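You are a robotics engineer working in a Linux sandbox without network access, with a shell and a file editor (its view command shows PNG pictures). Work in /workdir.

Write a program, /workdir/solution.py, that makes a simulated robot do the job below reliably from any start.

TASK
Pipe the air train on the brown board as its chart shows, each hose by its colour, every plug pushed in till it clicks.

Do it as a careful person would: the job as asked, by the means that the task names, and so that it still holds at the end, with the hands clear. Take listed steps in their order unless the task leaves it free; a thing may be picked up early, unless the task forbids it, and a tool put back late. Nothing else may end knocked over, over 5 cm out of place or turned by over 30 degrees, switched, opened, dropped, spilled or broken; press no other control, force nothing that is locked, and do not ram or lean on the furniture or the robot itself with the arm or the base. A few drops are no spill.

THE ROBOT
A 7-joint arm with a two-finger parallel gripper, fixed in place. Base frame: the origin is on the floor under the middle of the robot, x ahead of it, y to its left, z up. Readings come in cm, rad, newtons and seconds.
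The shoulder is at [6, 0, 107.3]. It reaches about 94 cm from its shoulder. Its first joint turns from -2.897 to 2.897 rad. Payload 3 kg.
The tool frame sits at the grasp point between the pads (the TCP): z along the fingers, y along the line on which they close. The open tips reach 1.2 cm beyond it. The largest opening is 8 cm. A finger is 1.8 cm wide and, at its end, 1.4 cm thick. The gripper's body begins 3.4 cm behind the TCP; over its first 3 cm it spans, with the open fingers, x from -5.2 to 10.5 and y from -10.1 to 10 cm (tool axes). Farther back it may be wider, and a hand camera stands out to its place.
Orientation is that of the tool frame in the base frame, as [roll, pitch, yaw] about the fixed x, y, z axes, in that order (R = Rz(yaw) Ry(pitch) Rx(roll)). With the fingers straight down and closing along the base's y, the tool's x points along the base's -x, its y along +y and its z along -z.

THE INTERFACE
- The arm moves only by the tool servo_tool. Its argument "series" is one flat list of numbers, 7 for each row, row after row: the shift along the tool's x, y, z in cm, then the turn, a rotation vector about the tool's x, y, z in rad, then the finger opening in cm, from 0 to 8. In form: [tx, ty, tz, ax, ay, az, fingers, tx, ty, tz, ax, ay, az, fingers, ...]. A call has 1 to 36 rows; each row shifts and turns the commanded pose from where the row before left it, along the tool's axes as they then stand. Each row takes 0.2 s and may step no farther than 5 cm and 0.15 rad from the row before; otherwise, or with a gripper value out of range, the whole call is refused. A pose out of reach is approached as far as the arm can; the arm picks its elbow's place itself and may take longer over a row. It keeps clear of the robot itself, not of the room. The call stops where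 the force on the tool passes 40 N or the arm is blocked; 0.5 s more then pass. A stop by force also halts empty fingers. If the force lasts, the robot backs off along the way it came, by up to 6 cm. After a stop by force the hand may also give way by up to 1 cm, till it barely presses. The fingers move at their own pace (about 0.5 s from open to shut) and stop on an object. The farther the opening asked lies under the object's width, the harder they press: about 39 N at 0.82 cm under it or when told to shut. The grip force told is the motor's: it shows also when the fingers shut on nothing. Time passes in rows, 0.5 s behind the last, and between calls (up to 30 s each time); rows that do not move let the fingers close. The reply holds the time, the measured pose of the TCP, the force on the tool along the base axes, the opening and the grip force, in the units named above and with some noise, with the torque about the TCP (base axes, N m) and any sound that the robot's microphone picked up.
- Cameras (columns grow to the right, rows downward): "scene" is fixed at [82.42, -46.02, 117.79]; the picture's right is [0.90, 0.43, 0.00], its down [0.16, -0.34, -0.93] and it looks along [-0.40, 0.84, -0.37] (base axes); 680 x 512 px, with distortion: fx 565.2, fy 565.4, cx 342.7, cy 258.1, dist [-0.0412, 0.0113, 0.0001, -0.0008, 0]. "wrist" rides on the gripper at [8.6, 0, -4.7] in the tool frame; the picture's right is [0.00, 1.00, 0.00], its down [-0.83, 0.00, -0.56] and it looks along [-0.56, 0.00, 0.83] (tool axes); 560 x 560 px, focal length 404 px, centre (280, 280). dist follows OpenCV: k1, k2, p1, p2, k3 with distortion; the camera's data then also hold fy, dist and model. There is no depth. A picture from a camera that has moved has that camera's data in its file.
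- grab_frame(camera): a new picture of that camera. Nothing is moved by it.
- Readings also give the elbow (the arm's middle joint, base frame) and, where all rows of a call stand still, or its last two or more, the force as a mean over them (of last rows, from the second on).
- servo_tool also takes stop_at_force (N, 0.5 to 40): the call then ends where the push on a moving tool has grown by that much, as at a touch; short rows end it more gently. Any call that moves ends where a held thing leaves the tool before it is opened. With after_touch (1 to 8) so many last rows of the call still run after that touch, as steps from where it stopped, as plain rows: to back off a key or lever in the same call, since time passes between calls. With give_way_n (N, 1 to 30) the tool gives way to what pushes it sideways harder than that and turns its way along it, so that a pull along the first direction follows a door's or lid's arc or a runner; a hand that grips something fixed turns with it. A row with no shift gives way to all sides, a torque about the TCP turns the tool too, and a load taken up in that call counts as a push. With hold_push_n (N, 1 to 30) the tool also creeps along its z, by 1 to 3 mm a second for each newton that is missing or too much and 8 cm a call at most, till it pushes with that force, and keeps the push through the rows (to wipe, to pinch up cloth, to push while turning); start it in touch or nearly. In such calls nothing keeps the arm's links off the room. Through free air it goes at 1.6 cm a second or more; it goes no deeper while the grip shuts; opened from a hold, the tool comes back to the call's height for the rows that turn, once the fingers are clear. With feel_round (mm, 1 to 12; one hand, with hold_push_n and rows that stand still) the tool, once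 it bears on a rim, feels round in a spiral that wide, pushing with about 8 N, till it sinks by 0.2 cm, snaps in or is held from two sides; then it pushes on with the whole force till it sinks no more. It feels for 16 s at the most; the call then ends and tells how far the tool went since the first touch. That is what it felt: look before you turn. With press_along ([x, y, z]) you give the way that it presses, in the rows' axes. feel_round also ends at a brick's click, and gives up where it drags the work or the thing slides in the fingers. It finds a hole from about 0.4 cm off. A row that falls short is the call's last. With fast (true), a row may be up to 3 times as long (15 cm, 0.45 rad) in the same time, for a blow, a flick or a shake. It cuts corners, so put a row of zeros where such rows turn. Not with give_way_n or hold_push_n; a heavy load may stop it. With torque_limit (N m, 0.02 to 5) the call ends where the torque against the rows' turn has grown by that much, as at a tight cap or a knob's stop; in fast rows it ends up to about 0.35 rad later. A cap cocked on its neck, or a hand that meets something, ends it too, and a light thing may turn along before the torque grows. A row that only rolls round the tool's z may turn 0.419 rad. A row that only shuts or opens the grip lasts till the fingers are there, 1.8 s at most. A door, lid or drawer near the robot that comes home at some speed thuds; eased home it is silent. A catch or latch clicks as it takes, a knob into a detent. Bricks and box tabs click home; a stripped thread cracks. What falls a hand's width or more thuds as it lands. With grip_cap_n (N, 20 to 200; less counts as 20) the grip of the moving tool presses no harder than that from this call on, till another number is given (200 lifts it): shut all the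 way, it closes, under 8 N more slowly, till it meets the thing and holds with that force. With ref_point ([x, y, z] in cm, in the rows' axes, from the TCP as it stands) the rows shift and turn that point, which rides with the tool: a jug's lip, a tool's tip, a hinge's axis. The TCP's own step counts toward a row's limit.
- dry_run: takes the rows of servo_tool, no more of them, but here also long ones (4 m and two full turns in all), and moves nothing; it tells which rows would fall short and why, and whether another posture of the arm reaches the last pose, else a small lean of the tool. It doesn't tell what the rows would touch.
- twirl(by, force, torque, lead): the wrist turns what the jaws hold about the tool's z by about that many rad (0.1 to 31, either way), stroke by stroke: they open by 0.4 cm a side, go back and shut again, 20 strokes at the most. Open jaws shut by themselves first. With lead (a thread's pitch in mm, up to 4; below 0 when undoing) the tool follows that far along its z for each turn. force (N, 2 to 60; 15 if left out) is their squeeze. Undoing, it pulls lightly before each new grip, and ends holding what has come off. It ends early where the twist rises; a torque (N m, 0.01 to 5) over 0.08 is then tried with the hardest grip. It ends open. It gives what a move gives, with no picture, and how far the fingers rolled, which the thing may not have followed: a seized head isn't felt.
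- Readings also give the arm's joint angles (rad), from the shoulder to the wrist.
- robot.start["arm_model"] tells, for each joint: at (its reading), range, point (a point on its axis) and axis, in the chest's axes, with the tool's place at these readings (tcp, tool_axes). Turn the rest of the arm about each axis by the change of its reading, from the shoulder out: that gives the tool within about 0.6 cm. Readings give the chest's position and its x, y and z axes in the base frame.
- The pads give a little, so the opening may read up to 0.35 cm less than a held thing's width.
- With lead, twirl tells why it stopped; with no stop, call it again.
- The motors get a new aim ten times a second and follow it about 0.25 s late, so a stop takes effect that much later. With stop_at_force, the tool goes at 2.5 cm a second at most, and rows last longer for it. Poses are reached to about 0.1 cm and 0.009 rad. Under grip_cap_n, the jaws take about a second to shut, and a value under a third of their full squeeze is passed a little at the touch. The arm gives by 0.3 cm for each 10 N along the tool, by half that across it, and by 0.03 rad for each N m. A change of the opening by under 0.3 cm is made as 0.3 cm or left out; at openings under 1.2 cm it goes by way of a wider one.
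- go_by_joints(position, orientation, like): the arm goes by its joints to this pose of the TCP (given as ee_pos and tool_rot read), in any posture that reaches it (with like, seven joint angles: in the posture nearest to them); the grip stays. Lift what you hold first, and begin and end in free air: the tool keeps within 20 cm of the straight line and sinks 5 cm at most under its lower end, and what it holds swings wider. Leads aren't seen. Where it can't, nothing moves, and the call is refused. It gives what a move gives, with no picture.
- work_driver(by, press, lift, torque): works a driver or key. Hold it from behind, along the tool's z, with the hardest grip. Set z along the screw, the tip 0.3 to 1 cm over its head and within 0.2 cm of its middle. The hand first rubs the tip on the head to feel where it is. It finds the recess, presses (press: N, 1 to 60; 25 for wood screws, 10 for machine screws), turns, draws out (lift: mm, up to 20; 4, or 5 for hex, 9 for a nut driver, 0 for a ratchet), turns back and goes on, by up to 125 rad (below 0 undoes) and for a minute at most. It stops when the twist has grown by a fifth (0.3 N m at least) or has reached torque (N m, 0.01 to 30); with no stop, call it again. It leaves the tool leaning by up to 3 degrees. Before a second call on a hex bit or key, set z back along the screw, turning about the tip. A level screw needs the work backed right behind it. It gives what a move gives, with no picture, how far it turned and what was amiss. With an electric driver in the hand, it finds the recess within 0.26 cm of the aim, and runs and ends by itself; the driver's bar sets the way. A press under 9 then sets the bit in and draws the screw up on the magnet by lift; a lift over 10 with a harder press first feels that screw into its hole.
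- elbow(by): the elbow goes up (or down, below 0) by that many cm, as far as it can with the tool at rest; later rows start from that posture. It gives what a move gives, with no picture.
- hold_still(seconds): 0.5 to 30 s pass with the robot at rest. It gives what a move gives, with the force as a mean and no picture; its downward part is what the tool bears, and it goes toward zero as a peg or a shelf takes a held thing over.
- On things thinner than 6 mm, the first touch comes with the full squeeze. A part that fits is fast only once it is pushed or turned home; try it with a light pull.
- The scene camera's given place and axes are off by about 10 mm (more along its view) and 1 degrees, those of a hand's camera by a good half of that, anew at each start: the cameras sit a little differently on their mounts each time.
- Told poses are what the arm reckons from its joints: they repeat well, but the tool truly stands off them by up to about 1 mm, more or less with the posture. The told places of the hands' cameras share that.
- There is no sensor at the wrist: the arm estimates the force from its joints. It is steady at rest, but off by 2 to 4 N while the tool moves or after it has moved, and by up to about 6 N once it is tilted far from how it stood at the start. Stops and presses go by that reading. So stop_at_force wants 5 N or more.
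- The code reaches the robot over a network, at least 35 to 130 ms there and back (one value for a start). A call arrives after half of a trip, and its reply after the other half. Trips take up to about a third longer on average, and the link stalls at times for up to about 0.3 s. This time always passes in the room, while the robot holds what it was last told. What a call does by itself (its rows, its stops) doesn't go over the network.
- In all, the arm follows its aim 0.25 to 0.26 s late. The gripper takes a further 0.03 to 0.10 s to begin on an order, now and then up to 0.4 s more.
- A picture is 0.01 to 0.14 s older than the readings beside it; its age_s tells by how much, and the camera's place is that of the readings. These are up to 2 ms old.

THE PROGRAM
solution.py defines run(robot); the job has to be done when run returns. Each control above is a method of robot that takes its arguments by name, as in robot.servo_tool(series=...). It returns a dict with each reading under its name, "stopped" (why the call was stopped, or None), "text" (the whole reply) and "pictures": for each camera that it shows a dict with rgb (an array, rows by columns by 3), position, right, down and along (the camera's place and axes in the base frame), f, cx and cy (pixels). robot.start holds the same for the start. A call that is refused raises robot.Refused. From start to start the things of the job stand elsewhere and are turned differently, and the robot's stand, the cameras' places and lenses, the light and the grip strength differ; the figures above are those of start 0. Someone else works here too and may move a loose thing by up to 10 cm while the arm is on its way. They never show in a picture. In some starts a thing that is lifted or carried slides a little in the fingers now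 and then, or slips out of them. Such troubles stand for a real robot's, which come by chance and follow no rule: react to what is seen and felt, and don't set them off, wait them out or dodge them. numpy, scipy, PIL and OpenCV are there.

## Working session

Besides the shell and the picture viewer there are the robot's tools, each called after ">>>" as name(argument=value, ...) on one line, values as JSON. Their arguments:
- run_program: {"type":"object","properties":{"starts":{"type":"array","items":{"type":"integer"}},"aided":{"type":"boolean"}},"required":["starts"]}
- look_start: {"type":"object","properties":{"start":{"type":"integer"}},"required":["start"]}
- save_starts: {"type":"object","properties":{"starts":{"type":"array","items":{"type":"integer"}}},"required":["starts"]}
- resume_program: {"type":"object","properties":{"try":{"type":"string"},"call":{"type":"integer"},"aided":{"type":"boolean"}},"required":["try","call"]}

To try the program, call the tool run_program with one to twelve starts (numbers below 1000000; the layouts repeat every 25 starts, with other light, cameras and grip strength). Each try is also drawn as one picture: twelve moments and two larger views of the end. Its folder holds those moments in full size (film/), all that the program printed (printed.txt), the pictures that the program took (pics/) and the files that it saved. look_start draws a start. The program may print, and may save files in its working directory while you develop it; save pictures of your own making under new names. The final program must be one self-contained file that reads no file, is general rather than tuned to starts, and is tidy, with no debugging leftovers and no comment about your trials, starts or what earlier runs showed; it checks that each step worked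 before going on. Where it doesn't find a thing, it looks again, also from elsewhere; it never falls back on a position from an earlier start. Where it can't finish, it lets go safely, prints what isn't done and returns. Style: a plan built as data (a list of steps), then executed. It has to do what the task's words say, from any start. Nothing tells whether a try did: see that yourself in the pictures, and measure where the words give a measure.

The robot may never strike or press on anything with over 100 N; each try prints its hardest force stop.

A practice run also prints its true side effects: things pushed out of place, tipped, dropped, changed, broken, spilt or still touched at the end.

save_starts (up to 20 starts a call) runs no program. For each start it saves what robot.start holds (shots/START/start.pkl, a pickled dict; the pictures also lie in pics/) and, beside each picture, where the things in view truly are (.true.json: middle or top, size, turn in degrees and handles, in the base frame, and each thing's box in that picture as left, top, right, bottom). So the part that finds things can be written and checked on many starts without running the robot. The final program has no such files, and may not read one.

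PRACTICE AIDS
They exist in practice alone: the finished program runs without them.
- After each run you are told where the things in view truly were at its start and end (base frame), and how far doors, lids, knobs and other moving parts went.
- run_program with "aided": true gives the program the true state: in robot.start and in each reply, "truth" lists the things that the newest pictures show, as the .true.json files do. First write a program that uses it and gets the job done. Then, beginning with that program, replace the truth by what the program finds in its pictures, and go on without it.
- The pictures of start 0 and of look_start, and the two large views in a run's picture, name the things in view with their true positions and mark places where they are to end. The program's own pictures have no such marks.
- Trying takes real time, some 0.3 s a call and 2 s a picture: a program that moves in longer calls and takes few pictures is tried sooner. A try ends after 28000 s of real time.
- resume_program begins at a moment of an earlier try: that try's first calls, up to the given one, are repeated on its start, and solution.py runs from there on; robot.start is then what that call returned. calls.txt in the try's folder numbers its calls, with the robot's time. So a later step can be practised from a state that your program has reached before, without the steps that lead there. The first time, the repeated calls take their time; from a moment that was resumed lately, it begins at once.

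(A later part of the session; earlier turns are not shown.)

```bash
cd /workdir; cat dev/src/e_plugs.py
```

```text
# ---------------------------------------------------------------- finding plugs and hoses

def stencil(backs, sides):
    return np.array([(back, side) for back in backs for side in sides], float)


# Spots on and round a plug's picture (back from the tip, sideways), and what they should show.
LOOKS = [("brass", True, 0.2, stencil([0.2, 0.6, 1.0], [0])),
         ("either", False, 0.15, np.r_[stencil([0.3, 0.8], [-0.6, 0.6]), stencil([-0.55], [-0.2, 0.2])]),
         ("own", True, 0.35, stencil([1.7, 2.3, 2.9, 3.5], [-0.52, 0, 0.52])),
         ("own", False, 0.15, np.r_[stencil([1.9, 2.6, 3.3], [-1.1, 1.1]), stencil([4.35, 5.0], [-0.8, 0.8])]),
         ("own", True, 0.15, stencil([4.2, 4.8, 5.5, 6.2], [0]))]


def sphere(count):
    z = np.linspace(-1, 1, count + 2)[1:-1]
    angle = np.arange(count) * np.pi * (3 - np.sqrt(5))
    return np.c_[np.sqrt(1 - z * z) * np.cos(angle), np.sqrt(1 - z * z) * np.sin(angle), z]


def likeness(views, colour, tips, axes):
    """How much each of these places looks like a plug of that colour, from 0 to 1."""
    tips, axes = np.atleast_2d(tips, axes)
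    total = np.zeros(len(tips))
    for kind, present, weight, spots in LOOKS:
        agree, seen = np.full(len(tips), 0.05), np.full(len(tips), 0.1)
        for view in views:
            sideways = unit(np.cross(axes, tips - view.camera.p))
            uv, _, clear = view.sight(tips[:, None] - spots[:, :1] * axes[:, None] + spots[:, 1:] * sideways[:, None])
            wanted = {"brass": ["brass"], "own": [colour], "either": ["brass", colour]}[kind]
            shown = np.max([sample(view.paint(c), uv) for c in wanted], axis=0)
            agree += (clear * (shown if present else 1 - shown)).mean(1)
            seen += clear.mean(1)
        total += weight * np.log(0.05 + 0.95 * agree / seen)
    return np.exp(total)


def carve(views, colour, box, least, step=0.35):
    """Points of the box at which all views that see them show the colour, and how thick it is there."""
    points = lattice(box, step)
    thick, seen = np.zeros((2, len(points)))
    for view in views:
        uv, depth, clear = view.sight(points)
        here = sample(view.thickness(colour), uv) * depth / view.focal
        keep = ~clear | (here > least)
        points, thick, seen = points[keep], (thick + clear * np.minimum(here, 0.8))[keep], (seen + clear)[keep]
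    keep = (seen >= min(2, len(views))) & (gap(points, OPAQUE) > 0)
    return points[keep], (thick / np.maximum(seen, 1))[keep]


def peaks(points, values, apart, most):
    """The points of highest value that lie no closer together than apart."""
    points, out = points[np.argsort(-values)], []
    while len(points) and len(out) < most:
        out.append(points[0])
        points = points[np.linalg.norm(points - points[0], axis=1) > apart]
    return np.reshape(out, (-1, 3))


def outline(plug, view):
    """Points on the plug's outline in this view, their outward directions, and which are brass."""
    sideways = unit(np.cross(plug.axis, plug.at(2.4) - view.camera.p))
    nearer = np.cross(plug.axis, sideways)
    rows = []
    for side in (-1, 1):
        rows += [(back, side * PIN_RADIUS, 0, side, True) for back in np.linspace(0.25, 1.0, 5)]
        rows += [(back, side * BODY_RADIUS, 0, side, False) for back in np.linspace(1.6, 3.5, 11)]
        rows += [(back, side * (0.505 - 0.125 * (back - BODY_END)), 0, side, False) for back in (4.1, 4.3, 4.5)]
        rows += [(0, side * w, 0.2, 0, True) for w in (0.03, 0.08, 0.13)]
        rows += [(PIN_END, side * w, 0.72, 0, False) for w in (0.42, 0.5, 0.58)]
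    back, lateral, rim, side, brass = np.array(rows).T
    facing = np.sign((view.camera.p - plug.at(back)) @ plug.axis)
    bulge = -facing * np.sqrt(np.maximum(rim ** 2 - lateral ** 2, 0))
    points = plug.at(back) + lateral[:, None] * sideways + bulge[:, None] * nearer
    return points, side[:, None] * sideways + (side == 0)[:, None] * plug.axis, brass > 0


def edges_near(plug, view, colour, reach):
    """Where the picture's edges lie next to the plug's outline: pixels, normals and their weights."""
    points, outward, brass = outline(plug, view)
    uv, depth, clear = view.sight(points)
    normals = unit(view.project(points + 0.1 * outward)[0] - uv)
    span = max(2.0, reach * view.focal / depth.mean())
    offsets = np.arange(-span - 1, span + 1.1, 0.5)
    lines = uv[:, None] + normals[:, None] * offsets[:, None]
    level = np.where(brass[:, None], sample(view.chroma("brass"), lines), sample(view.chroma(colour), lines))
    inside = np.where(brass, sample(view.paint("brass"), uv - normals * min(span, 4)),
                      sample(view.paint(colour), uv - normals * min(span, 4)))
    fall = level[:, :-2] - level[:, 2:]
    k, line = 1 + fall[:, 1:-1].argmax(1), np.arange(len(uv))
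    before, top, after = fall[line, k - 1], fall[line, k], fall[line, k + 1]
    shift = offsets[k + 1] + 0.25 * np.clip((before - after) / np.minimum(before - 2 * top + after, -1e-6), -1, 1)
    weight = clear * (top >= np.maximum(before, after)) * ramp(top, 0.035, 0.05) * (0.4 + 0.6 * inside)
    return uv + normals * shift[:, None], normals, weight


def fit_plug(views, colour, plug):
    """The plug moved till its outline lies on the edges in the views."""
    for reach in (0.3, 0.2, 0.1, 0.05):
        edges = [edges_near(plug, view, colour, reach) for view in views]
        start, across = plug, frame(plug.axis, np.roll(plug.axis, 1) * [1, -1, 1] + 0.01)[:, :2]

        def shifted(x):
            axis = unit(start.axis + across @ x[3:])
            return Plug(start.at(2.4) + x[:3] + 2.4 * axis, axis)

        def misses(x):
            moved = shifted(x)
            return np.concatenate([weight * ((view.project(outline(moved, view)[0])[0] - uv) * normals).sum(1)
                                   for view, (uv, normals, weight) in zip(views, edges)] + [x * 1.5])

        plug = shifted(least_squares(misses, np.zeros(5), loss="cauchy", f_scale=0.5 + 3 * reach, max_nfev=8).x)
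    return plug


def rim(back, left, right, *radii):
    """Spots on a round edge: back from the tip, sideways, and toward the camera with the plug's face shown or not."""
    sides = np.linspace(left, right, 5)
    return np.column_stack([np.full(5, back), sides, *(np.sign(r) * np.sqrt(r * r - sides ** 2) for r in radii)])


# The edges of a plug in the fingers, each with its weight: those across it, and those along it.
RIMS = [(1.5, rim(0.04, -0.13, 0.13, -0.2, 0.2)), (1.5, rim(PIN_END, -0.18, 0.18, PIN_RADIUS, 0.72)),
        (1.0, rim(3.72, -0.25, 0.25, 0.74, 0.74)),
        *((weight, rim(back, 0.35 * side, 0.6 * side, shown, abs(shown))) for side in (-1, 1)
          for weight, back, shown in [(1.0, 1.42, -0.72), (0.8, 1.43, 0.72), (0.7, 3.72, 0.74)])]
FLANKS = [(0.55, np.linspace([back, side * r, 0, 0], [back + 0.5, side * (r - taper), 0, 0], 5)) for side in (-1, 1)
          for back, r, taper in [(0.15, PIN_RADIUS, 0), (0.7, PIN_RADIUS, 0), (1.7, 0.745, 0), (4.1, 0.47, 0.06)]]


def sharpness(view, blur, tips, axes):
    """How sharply the picture shows the edges of an upright plug at each of these places, on a log scale."""
    image = cv2.GaussianBlur(view.rgb.astype(np.float32), (0, 0), blur) / white_of(view.rgb).astype(np.float32)
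    toward = view.camera.p - tips + PIN_END * axes
    sideways, shown = unit(np.cross(axes, toward)), (toward * axes).sum(1) > 0
    spans, total = np.stack([-axes, sideways, np.cross(sideways, axes)], 1), 0.0
    for edges, slope in zip([RIMS, FLANKS], np.gradient(np.log(image + 0.06), axis=(0, 1))):
        for weight, spots in edges:
            points = tips[:, None] + np.where(shown[:, None, None], spots[:, :3], spots[:, [0, 1, 3]]) @ spans
            step = cv2.remap(slope, view.project(points)[0].astype(np.float32), None, cv2.INTER_LINEAR).mean(1)
            total += weight * np.log1p(np.linalg.norm(step, axis=1) * blur / 0.024)
    return total


def fit_held(view, expected):
    """The plug between the fingers, which may have slid and turned there; and how sharply it shows."""
    ray, random = unit(expected.at(2.4) - view.camera.p), np.random.default_rng(0)
    across = frame(expected.axis, ray).T[:2]

    def changed(x):
        axes = unit(expected.axis + x[:, 3:] @ across)
        return expected.at(2.4) + x[:, :3] @ [ray, across[1], expected.axis] + 2.4 * axes, axes

    tries = random.normal(0, [0.35, 0.08, 0.6, 0.15, 0.04], (4000, 5)) * random.choice([0.4, 1, 1.5], (4000, 1))
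    for scale in 0.7 ** np.arange(9):
        sharp = sharpness(view, max(0.8, 2 * scale), *changed(tries))
        score = sharp - 0.2 * np.log1p((tries / [0.15, 0.12, 0.2, 0.05, 0.03]) ** 2).sum(1)
        best = tries[np.argsort(-score)[:max(5, int(60 * scale))]]
        steps = scale * random.normal(0, [0.2, 0.05, 0.06, 0.07, 0.025], (1200, 5))
        tries = np.vstack([best, random.choice(best, 1200) + steps])
    return Plug(*(x[0] for x in changed(best))), sharp.max()


def best_near(views, colour, plug, spread):
    """The most plug-like place round the given one, by a random search that narrows."""
    random = np.random.default_rng(0)
    middle, axis = plug.at(2.4), plug.axis
    for scale in spread * 0.65 ** np.arange(5):
        axes = np.vstack([axis, unit(axis + random.normal(0, 0.4 * scale, (120, 3)))])
        middles = np.vstack([middle, middle + random.normal(0, scale, (120, 3))])
        top = np.argsort(-likeness(views, colour, middles + 2.4 * axes, axes))[:6]
        middle, axis = middles[top].mean(0), unit(axes[top].mean(0))
    return Plug(middle + 2.4 * axis, axis)


def last_look(views, view, colour, plug):
    """The plug as one more view shows it, or None if it is gone. One that hangs may have swung aside."""
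    if likeness([view], colour, *plug) > 0.55:
        return fit_plug(views + [view], colour, best_near(views + [view], colour, plug, 0.25))
    tips = plug.tip + np.outer(np.linspace(-1.2, 1.2, 25), unit(np.cross(plug.axis, plug.tip - view.camera.p)))
    scores = likeness([view], colour, tips, np.tile(plug.axis, (25, 1)))
    return Plug(tips[scores.argmax()], plug.axis) if plug.axis[2] < -0.7 and scores.max() > 0.55 else None


def find_plugs(views, colour, box):
    """The plugs of that colour that lie or hang in the box, the clearest first."""
    points, thick = carve(views, colour, box, 0.3)
    for view in views:
        uv, depth, clear = view.sight(points)
        to_brass = cv2.distanceTransform((view.paint("brass") < 0.5).astype(np.uint8), cv2.DIST_L2, 3)
        thick = thick - 0.2 * (clear & (sample(to_brass, uv) * depth / view.focal > 2.2))
    axes = np.repeat(sphere(150)[:120], 3, axis=0)
    guesses = []
    for middle in peaks(points, thick, 0.9, 40):
        tips = middle + np.tile([2.0, 2.6, 3.2], 120)[:, None] * axes
        score = likeness(views, colour, tips, axes)
        guesses.append((score.max(), Plug(tips[score.argmax()], axes[score.argmax()])))
    found = []
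    for score, plug in sorted(guesses, key=lambda g: -g[0])[:10]:
        if score > 0.4 and all(np.linalg.norm(plug.at(2.6) - other.at(2.6)) > 1.1 for _, other in found):
            plug = fit_plug(views, colour, best_near(views, colour, plug, 0.4))
            found.append((likeness(views, colour, *plug)[0], plug))
    plugs = []
    for score, plug in sorted(found, key=lambda f: -f[0]):
        if score > 0.68 and all(np.linalg.norm(plug.at(2.6) - other.at(2.6)) > 1.35 for other in plugs):
            plugs.append(plug)
    return plugs


def misfit(views, colour, points):
    """How badly each point fits the middle line of a hose of that colour, from 0 to 1."""
    total, seen = np.full(points.shape[:-1], 0.14), np.full(points.shape[:-1], 0.3)
    for view in views:
        uv, depth, clear = view.sight(points)
        thick = (sample(view.thickness(colour), uv) - 0.5) * depth / view.focal
        off = np.maximum(np.maximum(HOSE_RADIUS - thick, thick - 0.9), 0)
        weight = clear * (1 - 0.8 * sample(view.foreign(colour), uv))
        total += weight * off ** 2 / (off ** 2 + 0.3 ** 2)
        seen += weight
    return total / seen


BENDS = np.array([(size * np.cos(angle), size * np.sin(angle))
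                  for size, count in [(0, 1), (0.1, 6), (0.22, 10), (0.38, 14), (0.58, 18)]
                  for angle in np.linspace(0, 2 * np.pi, count, endpoint=False)])


def trace(views, colour, start, direction):
    """The hose's middle line from start on, a point for each cm, by a search that keeps its best tries."""
    lines = start + lattice((-0.15, 0.15) * 3, 0.15)[:, None]
    ways, costs = np.tile(direction, (len(lines), 1)), np.zeros(len(lines))
    least, best = 0.0, start[None]
    while lines.shape[1] <= HOSE_LENGTH and costs.min() < least + 4:
        across = unit(np.cross(ways, [0.01, 0.02, 1.0]))
        onward = unit(ways[:, None] + BENDS @ np.stack([across, np.cross(ways, across)], 1))
        points = lines[:, -1:] + onward
        sunk = np.maximum(0.25 - gap(points, OPAQUE + [BOARD, TABLE_TOP]), 0)
        total = costs[:, None] + misfit(views, colour, points) + misfit(views, colour, points - onward / 2) - 0.9
        total += 0.9 * (BENDS ** 2).sum(1) + 3 * sunk + 0.03 * np.clip(points[..., 2], 0, 1.2)
        i, j = np.unravel_index(np.argsort(total, axis=None)[:1500], total.shape)
        unlike = np.sort(np.unique(np.round(np.c_[points[i, j], onward[i, j]] / 0.2), axis=0, return_index=True)[1])
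        i, j = i[unlike[:120]], j[unlike[:120]]
        lines, ways, costs = np.concatenate([lines[i], points[i, j][:, None]], 1), onward[i, j], total[i, j]
        if costs[0] < least:
            least, best = costs[0], lines[0]
    return best


class End(namedtuple("End", "plug line")):
    """A loose plug (None where it doesn't show), and the hose's middle line from there on."""

    @property
    def balls(self):
        """Points along plug and hose, each with its radius."""
        rows = [(*point, HOSE_RADIUS) for point in self.line]
        for back, radius in [(0.3, 0.3), (1.9, 0.75), (2.6, 0.75), (3.3, 0.75), (4.2, 0.45)] if self.plug else []:
            rows.append((*self.plug.at(back), radius))
        return np.array(rows)

    def without_stretch(self, balls, middle):
        """The balls that aren't on this plug or hose within 5 cm either way from that point of it."""
        spine = np.vstack([self.plug.at(np.arange(5.0)), self.line]) if self.plug else self.line
        k = np.linalg.norm(spine - middle, axis=1).argmin()
        spine = spine[max(0, k - 5):k + 6]
        return balls[cKDTree(np.linspace(spine[:-1], spine[1:], 5).reshape(-1, 3)).query(balls[:, :3])[0] > 0.5]

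    @property
    def hang(self):
        """If this lying plug were held upright, where the other one would hang: to the right, ahead and up.

        The hose tends to the shape in which it lies, and the other plug's weight bends it.
        """
        steps = np.vstack([-self.plug.axis, np.diff(self.line, axis=0)])
        bearings = np.unwrap(np.arctan2(steps[:, 1], steps[:, 0]))
        rest = leans = bearings[0] - bearings[1:]
        if len(rest) < HOSE_LENGTH - 2:
            return np.array([np.copysign(HANG_ASIDE, rest[:27][-1]), 0, -HANG_LOWER])
        lengths = np.r_[np.ones(len(rest) - 1), 2.4]
        for _ in range(100):
            moments = np.cumsum((lengths * np.sin(leans))[::-1])[::-1]
            leans = 0.7 * leans + 0.3 * (rest + np.cumsum(moments) / HOSE_STIFFNESS)
        hang = np.array([0.88 * lengths @ np.sin(leans), 0, lengths @ np.cos(leans) + 0.3])
        return np.clip(hang, (-8.5, 0, -12), (8.5, 0, -4))

    def moved(self, pose):
        return End(self.plug and self.plug.moved(pose), pose.p + self.line @ pose.R.T)


def apart_from_units(points):
    """Whether the points keep from the parts on the board, which have the hoses' colours too."""
    return gap(points, OPAQUE + COLUMNS + [BOARD, CHART_STAND]) > 1.5


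def find_line(views, colour, box):
    """The longest stretch of a hose of that colour that shows in the box."""
    points, _ = carve(views, colour, box, 0.12, 0.4)
    points = points[apart_from_units(points)]
    if colour == "black":
        points = points[(inland(points) > 2) & (np.linalg.norm(points - PUMP_OUTLET, axis=1) < HOSE_LENGTH - 5)]
    ways, lines = sphere(200), [points[:0]]
    for seed in peaks(points, -misfit(views, colour, points), 5.0, 3):
        way = ways[misfit(views, colour, seed + np.multiply.outer([-2, -1, 1, 2], ways)).sum(0).argmin()]
        lines.append(np.vstack([trace(views, colour, seed, -way)[::-1], trace(views, colour, seed, way)[1:]]))
    return max(lines, key=lambda line: (misfit(views, colour, line) < 0.3).sum())


def find_ends(views, colour, box, solids, most):
    """The loose ends of that colour's hose in the box."""
    ends = []
    for plug in find_plugs(views, colour, box):
        if len(ends) == most or gap(plug.at(2.6), solids) < 0.2 or plug.axis[2] > 0.7:
            continue
        if colour == "black" and not apart_from_units(plug.at(2.6)):
            continue
        if ends:
            apart = np.linalg.norm(ends[0].line - plug.at(SLEEVE_END), axis=1)
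            if apart[-3:].min() > 2 if len(apart) > HOSE_LENGTH - 2 else apart.min() < 1:
                continue
        line = trace(views, colour, plug.at(SLEEVE_END), -plug.axis)
        ends += [End(plug, line)] if len(line) > 8 else []
    return ends


def hidden_by(views, colour, ends):
    """About how many cm of a hose the one of that colour covers in the views."""
    points, hidden, seen = ends[0].line, 0.0, 0.1
    for view in views:
        uv, _, clear = view.sight(points)
        hidden, seen = hidden + clear * sample(view.paint(colour), uv), seen + clear
    return (hidden / seen).sum()
```

```bash
cd /workdir; cat dev/src/g_grasp.py dev/src/h_job.py
```

```text
# ---------------------------------------------------------------- grasps

# A plug is gripped slantwise, so that the same grip serves on the table and over a socket.
GRIP_BACK, GRIP_DEPTH, SLANT = 3.35, 0.85, np.radians(45)
HELD = Plug(np.array([GRIP_BACK - GRIP_DEPTH, 0, GRIP_BACK + GRIP_DEPTH]) / np.sqrt(2), unit([1, 0, 1]))
SLOTS = [(left[1] + right[0]) / 2 for left, right in zip(HEADS, HEADS[1:])]


class Grasp(namedtuple("Grasp", "pose way opening")):
    """Where the hand shuts, along which way it comes, and how far it is open till then."""

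    @property
    def approach(self):
        """From the side, the hand comes in on a slight downward slope."""
        return unit(self.way + 0.6 * self.pose.R[:, 2] * (self.way[2] > -0.5))

    @property
    def before(self):
        return Pose(self.pose.p - 6 * self.approach, self.pose.R)

    def room(self, solids):
        """How far the hand keeps from the solids while it comes in; the fingertips may skim the table."""
        p, R = self.pose.p - np.multiply.outer([0, 1.5, 3, 6], self.approach), self.pose.R
        if lowest_tip(self.pose, self.opening) < 0.03:
            return -1.0
        fingers = clearance(finger_boxes(self.opening), 0.5, p[:3], R, solids[1:])
        return min(fingers + 0.1, clearance(PALM_BOXES, 1.2, p, R, solids))

    def clutter(self, balls, palm=0.1):
        """How deep, in all, the fingers would dig into these balls or pinch them; the palm counts less."""
        local = (balls[:, :3] - self.pose.p + np.multiply.outer([0, 1, 2, 4], self.approach)[:, None]) @ self.pose.R
        jaws = [(-0.9, 0.9, -self.opening / 2, self.opening / 2, -3.4, 1.2), *finger_boxes(self.opening)]
        return sum(weight * np.maximum(balls[:, 3] + 0.1 - gap(local, boxes).min(0), 0).sum()
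                   for boxes, weight in [(jaws, 1.0), (PALM_BOXES, palm)])

    def hose_room(self, line):
        """How far the gripper's body keeps from the hose along that line."""
        fine = np.linspace(line[:-1], line[1:], 4)
        return gap((fine - self.pose.p) @ self.pose.R, PALM_BOXES).min() - HOSE_RADIUS

    def resembles(self, other, angle=0.2):
        shift = compose(inverse(self.pose), other.pose)
        return np.linalg.norm(shift.p) < 1.0 and Rot.from_matrix(shift.R).magnitude() < angle


def grasp_at(point, axis, way, slant, depth, opening, camera=1):
    """The hand comes along way, leans by slant toward axis, and closes across both."""
    way = unit(way - axis * (way @ axis))
    R = frame(np.sin(slant) * axis + np.cos(slant) * way, camera * (np.cos(slant) * axis - np.sin(slant) * way))
    pose = Pose(point - depth * way, R)
    return Grasp(raised(pose, np.clip(0.06 - lowest_tip(pose, opening), 0, 0.3)), way, opening)


def plug_grasp(plug, way, slant=SLANT, opening=3.4):
    return grasp_at(plug.at(GRIP_BACK), plug.axis, way, slant, GRIP_DEPTH, opening)


def skewed(plug, way, degrees):
    """The plug as jaws that are turned about way will straighten it."""
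    axis = turn(way * np.radians(degrees)) @ plug.axis
    return Plug(plug.at(GRIP_BACK) + GRIP_BACK * axis, axis)


def ways_onto(axis):
    """Directions from which a hand might come onto something with this axis, each with a cost."""
    usual = -UP if abs(axis[2]) < 0.75 else heading(0)
    usual = unit(usual - axis * (usual @ axis))
    return [(turn(axis * np.radians(roll)) @ usual, abs(roll) / 20)
            for roll in (0, 6, -6, 12, -12, 20, -20, 30, -30, 40, -40, 55, -55, 70, -70, 90, -90)]


def upright(held, yaw, tip):
    """The tool pose that holds the plug tip down at that place, the hand facing along the heading."""
    R = frame(-UP, -heading(yaw)) @ frame(held.axis, np.array([1.0, 0, -1])).T
    return Pose(tip - R @ held.tip, R)


def carry_ways(grasp, plug, goal, high=False):
    """Lists of key poses that take a grasped plug upright and to the goal: before the units, then high over them."""
    hangs = plug.axis[2] < -0.7
    # A plug that hangs lower than the units' heads may be caught under one.
    out = -4 * grasp.way if not hangs else 2 * UP if plug.at(2.4)[2] > 9.5 else 0.7 * UP - 2 * grasp.way
    first = Pose(grasp.pose.p + out, grasp.pose.R)
    facing = grasp.way if hangs else -plug.axis
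    R = upright(plug.moved(inverse(grasp.pose)), np.arctan2(-facing[0], facing[1]), UP).R
    s, d, z = first.p
    before_board, ways = np.clip(s, BOARD[0] - 12, BOARD[1] + 12), []
    for front, higher in [] if high else [(-8.5, 0), (-11.5, 0), (-14.5, 0), (-14.5, 6)][1 - hangs:]:
        height = max(goal.p[2], z) + higher
        place = np.array([s, np.clip(d, -14.5, front) if s == before_board or d < front else d, height])
        ways.append([first, *[Pose(np.r_[place[:2], z], first.R)] * int(hangs), Pose(place, R),
                     *[Pose(np.array([before_board, front, height]), R)] * int(s != before_board),
                     Pose(np.array([goal.p[0], min(goal.p[1], front), height]), goal.R), goal])
    for front, higher in [(-9, 7), (-13, 9), (-16, 15)][not high:]:
        height = max(goal.p[2], z) + higher
        ways.append([first, *(Pose(np.array([s, x, height]), first.R) for x in (d, min(d, front))),
                     Pose(np.array([goal.p[0], front, height]), goal.R), goal])
    return ways


def hanging_place(socket, yaw, hang):
    """Where the other plug's middle comes to hang, if the hand seats one with that heading."""
    return SOCKETS[socket] + UP + turn(0.85 * yaw * UP) @ hang


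def hanging_cost(socket, other, yaw, hang):
    """How awkward it is to leave the hose's other end hanging there: best free and high before the units."""
    s, d, z = hanging_place(socket, yaw, hang)
    here, onward = SOCKETS[socket][0], np.sign(SOCKETS[other][0] - SOCKETS[socket][0])
    cost = 0.4 * max(0.0, (here - s) * onward) + 0.8 * np.clip(5.6 - z, -0.5, 2.5)
    cost += 2.2 * max(0.0, 3.2 - np.hypot(*hang[:2])) ** 2
    if s < HEADS[-1][1] + 1:
        left, right = sorted([s, here + 0.8 * (s - here)])
        slot = any(left - 1 < x < right + 1 for x in SLOTS) or s < HEADS[0][0]
        return cost + max(0.0, d + 5.0) * (2.5 if slot else 1.2)
    return cost + 0.6 * max(0.0, d + 3.0)


def lies_flat(ends):
    """Whether the hose lies on the table, as far as it isn't held up by an end that is fast."""
    line = ends[0].line[:20]
    on_table = all(end.line[:, 2].min() > -1 for end in ends)
    return bool(on_table and line[:, 2].max() < 3.2 and gap(line, BOARD).min() > 0.1)


def sliding(pivot, angle, shift):
    """The level motion that turns by angle about pivot, then shifts."""
    spin = turn(UP * angle)
    return Pose(pivot + shift - spin @ pivot, spin)


# ---------------------------------------------------------------- what is known of the job, and looking

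# What the chart shows. The black hose's other end is fixed to the pump.
CHART = {"red": ("FLOW OUT", "FOAM IN"), "yellow": ("FOAM OUT", "TRAP IN"), "green": ("TRAP OUT", "METER IN"),
         "blue": ("DRYER OUT", "FLOW IN"), "black": ("DRYER IN",)}

# Views as (turned left, sloping down) in degrees, the best first.
FROM_ABOVE = [(0, 68), (-35, 58), (35, 58), (20, 80), (-20, 80), (60, 60), (-60, 60), (0, 50), (-25, 42), (25, 42)]
FROM_FRONT = [(0, 25), (-28, 25), (28, 25), (-14, 40), (14, 40), (0, 50), (-40, 40), (40, 40)]
STATIONS = [np.array([s, d, 0.0]) for s, d in [(-22, -9), (5, -11), (30, -11), (55, -4)]]


def seat(socket):
    return Plug(SOCKETS[socket] - PIN_END * UP, -UP)


def balls_of(ends):
    return np.vstack([np.zeros((0, 4))] + [end.balls for end in ends])


class Watcher:
    """Finds the board and the hoses, and keeps track of which plugs are in."""

    def __init__(self, robot):
        self.arm = Arm(robot)
        self.seated = set()
        self.ends = {colour: [] for colour in CHART}
        self.hanging = dict.fromkeys(CHART)
        self.under = set()

    def free_sockets(self, colour):
        return [socket for socket in CHART[colour] if socket not in self.seated]

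    def other_balls(self, colour):
        return balls_of(end for other, ends in self.ends.items() if other != colour for end in ends)

    def anchor(self, colour):
        """Where one end of the hose is fast, or None."""
        fast = [SOCKETS[socket] for socket in CHART[colour] if socket in self.seated]
        return PUMP_OUTLET if colour == "black" else fast[0] if fast else None

    def obstacles(self, but=()):
        """The workplace with the plugs that stand in it."""
        standing = [(s - r, s + r, -r, r, z, z + height) for s, _, z in map(SOCKETS.get, self.seated - set(but))
                    for r, height in [(0.8, 2.4), (0.45, 3.4), (0.2, 4.4)]]
        return np.vstack([SOLIDS, *standing])

    def look_from(self, pose):
        """A view from that pose, or None where the hand has no room or the arm can't get there."""
        arm = self.arm
        if gap(placed(hand_points(8.0), *pose), np.vstack([arm.solids, *arm.arch_boxes()])).min() > 1.5:
            with suppress(NoWay):
                arm.travel(pose)
                return arm.view()
        return None

    def look_round(self, target, angles, distance, count=3):
        self.arm.grip(8.0)
        views = []
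        for yaw, slope in np.radians(angles):
            direction = np.cos(slope) * heading(yaw) - np.sin(slope) * UP
            poses = (look_pose(target, direction, distance * farther, -heading(yaw)) for farther in (1, 1.25))
            views += islice(filter(None, map(self.look_from, poses)), 1)
            if len(views) == count:
                break
        return views

    def find_board(self):
        """Finds the row of sockets, and from it the board's frame."""
        arm = self.arm
        arm.work_in(SAME)
        scene, shoulder = told_pose(arm.robot.start["pictures"]["scene"]), arm.kinematics.shoulder
        aim = scene.p + scene.R[:, 2] * (TABLE + 6 - scene.p[2]) / scene.R[2, 2]
        bearing = np.arctan2(*(aim - shoulder)[1::-1])
        for reach, swing in product((57, 45, 68), (0, -0.4, 0.4, -0.8, 0.8, -1.3, 1.3, -1.8, 1.8)):
            out = heading(bearing + swing - np.pi / 2)
            view = self.look_from(look_pose(np.r_[shoulder[:2], TABLE + 10] + reach * out, 0.35 * out - UP, 38, -out))
            if board := view and guess_board(view, shoulder):
                return arm.work_in(board)
        raise Trouble("the board's sockets are not to be seen")

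    def measure_board(self):
        """Refines the board's frame, and finds how the hand camera sits on its mount."""
        arm, views = self.arm, []
        arm.mount = SAME
        for s, yaw, slope, distance in [(18, 0, 75, 36), (6, -50, 62, 26), (12, 60, 75, 31), (30, 50, 62, 26),
                                        (24, -60, 75, 31), (28, 0, 42, 24), (18, 0, 50, 32), (7, 0, 42, 24)]:
            views += self.look_round(np.array([s, 0, 10.0]), [(yaw, slope)], distance)
        arm.mount, correction = calibrate(views)
        arm.work_in(compose(arm.origin, correction))

    def sight(self, colour, views, box, plugless=False):
        """Notes the hose's loose ends if the views show a plug in the box; with plugless, else any stretch of it."""
        ends = find_ends(views, colour, box, self.obstacles(), len(self.free_sockets(colour)))
        if plugless and not ends and len(line := find_line(views, colour, box)) > 12:
            anchor = self.anchor(colour)
            backward = anchor is not None and np.linalg.norm(line[[0, -1], :2] - anchor[:2], axis=1).argmax()
            ends = [End(None, line[::-1] if backward else line)]
        self.ends[colour] = ends or self.ends[colour]
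        return ends

    def find_hoses(self):
        """Notes where each hose lies, and which lies under which."""
        self.arm.arches["black"] = PUMP_OUTLET + [[-1, 0, 3], [-3, 0, 4]]
        views = [view for station in STATIONS for view in self.look_round(station, FROM_ABOVE, 38, 2)]
        found = [colour for colour in CHART if self.sight(colour, views, (*TABLE_TOP[:3], 22, 0.3, 2.4), True)]
        hidden = {(a, b): hidden_by(views, b, self.ends[a]) for a, b in permutations(found, 2) if b != "black"}
        self.under = {(a, b) for a, b in hidden if hidden[a, b] > hidden.get((b, a), 9) + 0.3}

    def order(self):
        """The colours as listed, but a hose that lies on another before that one."""
        left, order = list(CHART), []
        while left:
            order.append(min(left, key=lambda colour: any((colour, other) in self.under for other in left)))
            left.remove(order[-1])
        return order

    def locate(self, colour):
        """Looks for the hose's loose ends, first where they were, then everywhere. Returns the views."""
        anchor = self.anchor(colour)
        if self.hanging[colour] is not None:
            expected, _, z = self.hanging[colour]
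            opposite, z = anchor[0] + np.copysign(HANG_ASIDE, anchor[0] - expected), max(z, 3) + 2
            for s, z, distance, reach in [(expected, z, 23, 9), (opposite, z, 23, 9), (anchor[0], 14, 38, 22)]:
                views = self.look_round(np.array([s, -3.5, z]), FROM_FRONT, distance)
                self.confirm(colour, views)
                if self.sight(colour, views, (s - reach, s + reach, -13, 3, 0.3, z + 12)):
                    return views
        targets = [self.middle(colour)] if self.ends[colour] else [] if anchor is None else [anchor]
        targets += sorted(STATIONS, key=lambda station: np.linalg.norm(station - (targets + STATIONS)[0]))
        for target in targets:
            for _ in range(3):
                views = self.look_round(target, FROM_ABOVE, 33)
                box = (target[0] - 24, target[0] + 24, TABLE_TOP[2] - 2, target[1] + 22, 0.3, 16)
                ends = self.sight(colour, views, box, True)
                if not ends or np.linalg.norm(self.middle(colour) - target) < (9 if ends[0].plug else 3):
                    break
                target = self.middle(colour)
            if ends:
                for other in CHART:
                    near = np.linalg.norm(balls_of(self.ends[other])[:, :3] - target, axis=1) < 16
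                    if other != colour and near.any():
                        self.sight(other, views, (*box[:5], 2.7))
                return views
        raise Trouble(f"the {colour} hose is not to be seen")

    def middle(self, colour):
        """The middle of the loose part of a hose, as last seen."""
        points = balls_of(End(plug, line[:16] if plug else line) for plug, line in self.ends[colour])[:, :3]
        return np.clip((points.min(0) + points.max(0)) / 2, (TABLE_TOP[0], TABLE_TOP[2], 0), (TABLE_TOP[1], 15, 10))

    def stands(self, colour, socket, views):
        """Whether the views show a plug of that colour home in the socket; None if they don't show the place."""
        views = [view for view in views if view.sight(seat(socket).at(np.array([1.8, 4.5])))[2].all()]
        if len(views) < 2:
            return None
        risen = fit_plug(views, colour, seat(socket)).tip[2] - seat(socket).tip[2]
        return misfit(views, colour, seat(socket).at(np.linspace(2.0, 3.8, 4))).mean() < 0.3 and risen < 0.45

    def confirm(self, colour, views):
        """Checks that the hose's plugs which have clicked still stand in their sockets."""
        for socket in self.seated & set(CHART[colour]):
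            if self.stands(colour, socket, views) not in (None, True):
                self.note_out(colour, socket)
                raise Trouble(f"the {colour} plug doesn't stand in {socket}")

    def note_in(self, colour, socket, hanging):
        """Notes a seated plug, and where the hose's other one hangs if that is still loose."""
        other = self.anchor(colour) if hanging is None else hanging
        self.seated.add(socket)
        self.ends[colour], self.hanging[colour] = [], hanging
        self.arm.arches[colour] = arch(SOCKETS[socket] + 3.4 * UP, other + 3 * UP)

    def note_out(self, colour, socket):
        self.seated.discard(socket)
        self.ends[colour], self.hanging[colour] = [End(None, SOCKETS[socket][None])], None
        if self.anchor(colour) is None:
            self.arm.arches.pop(colour, None)
```

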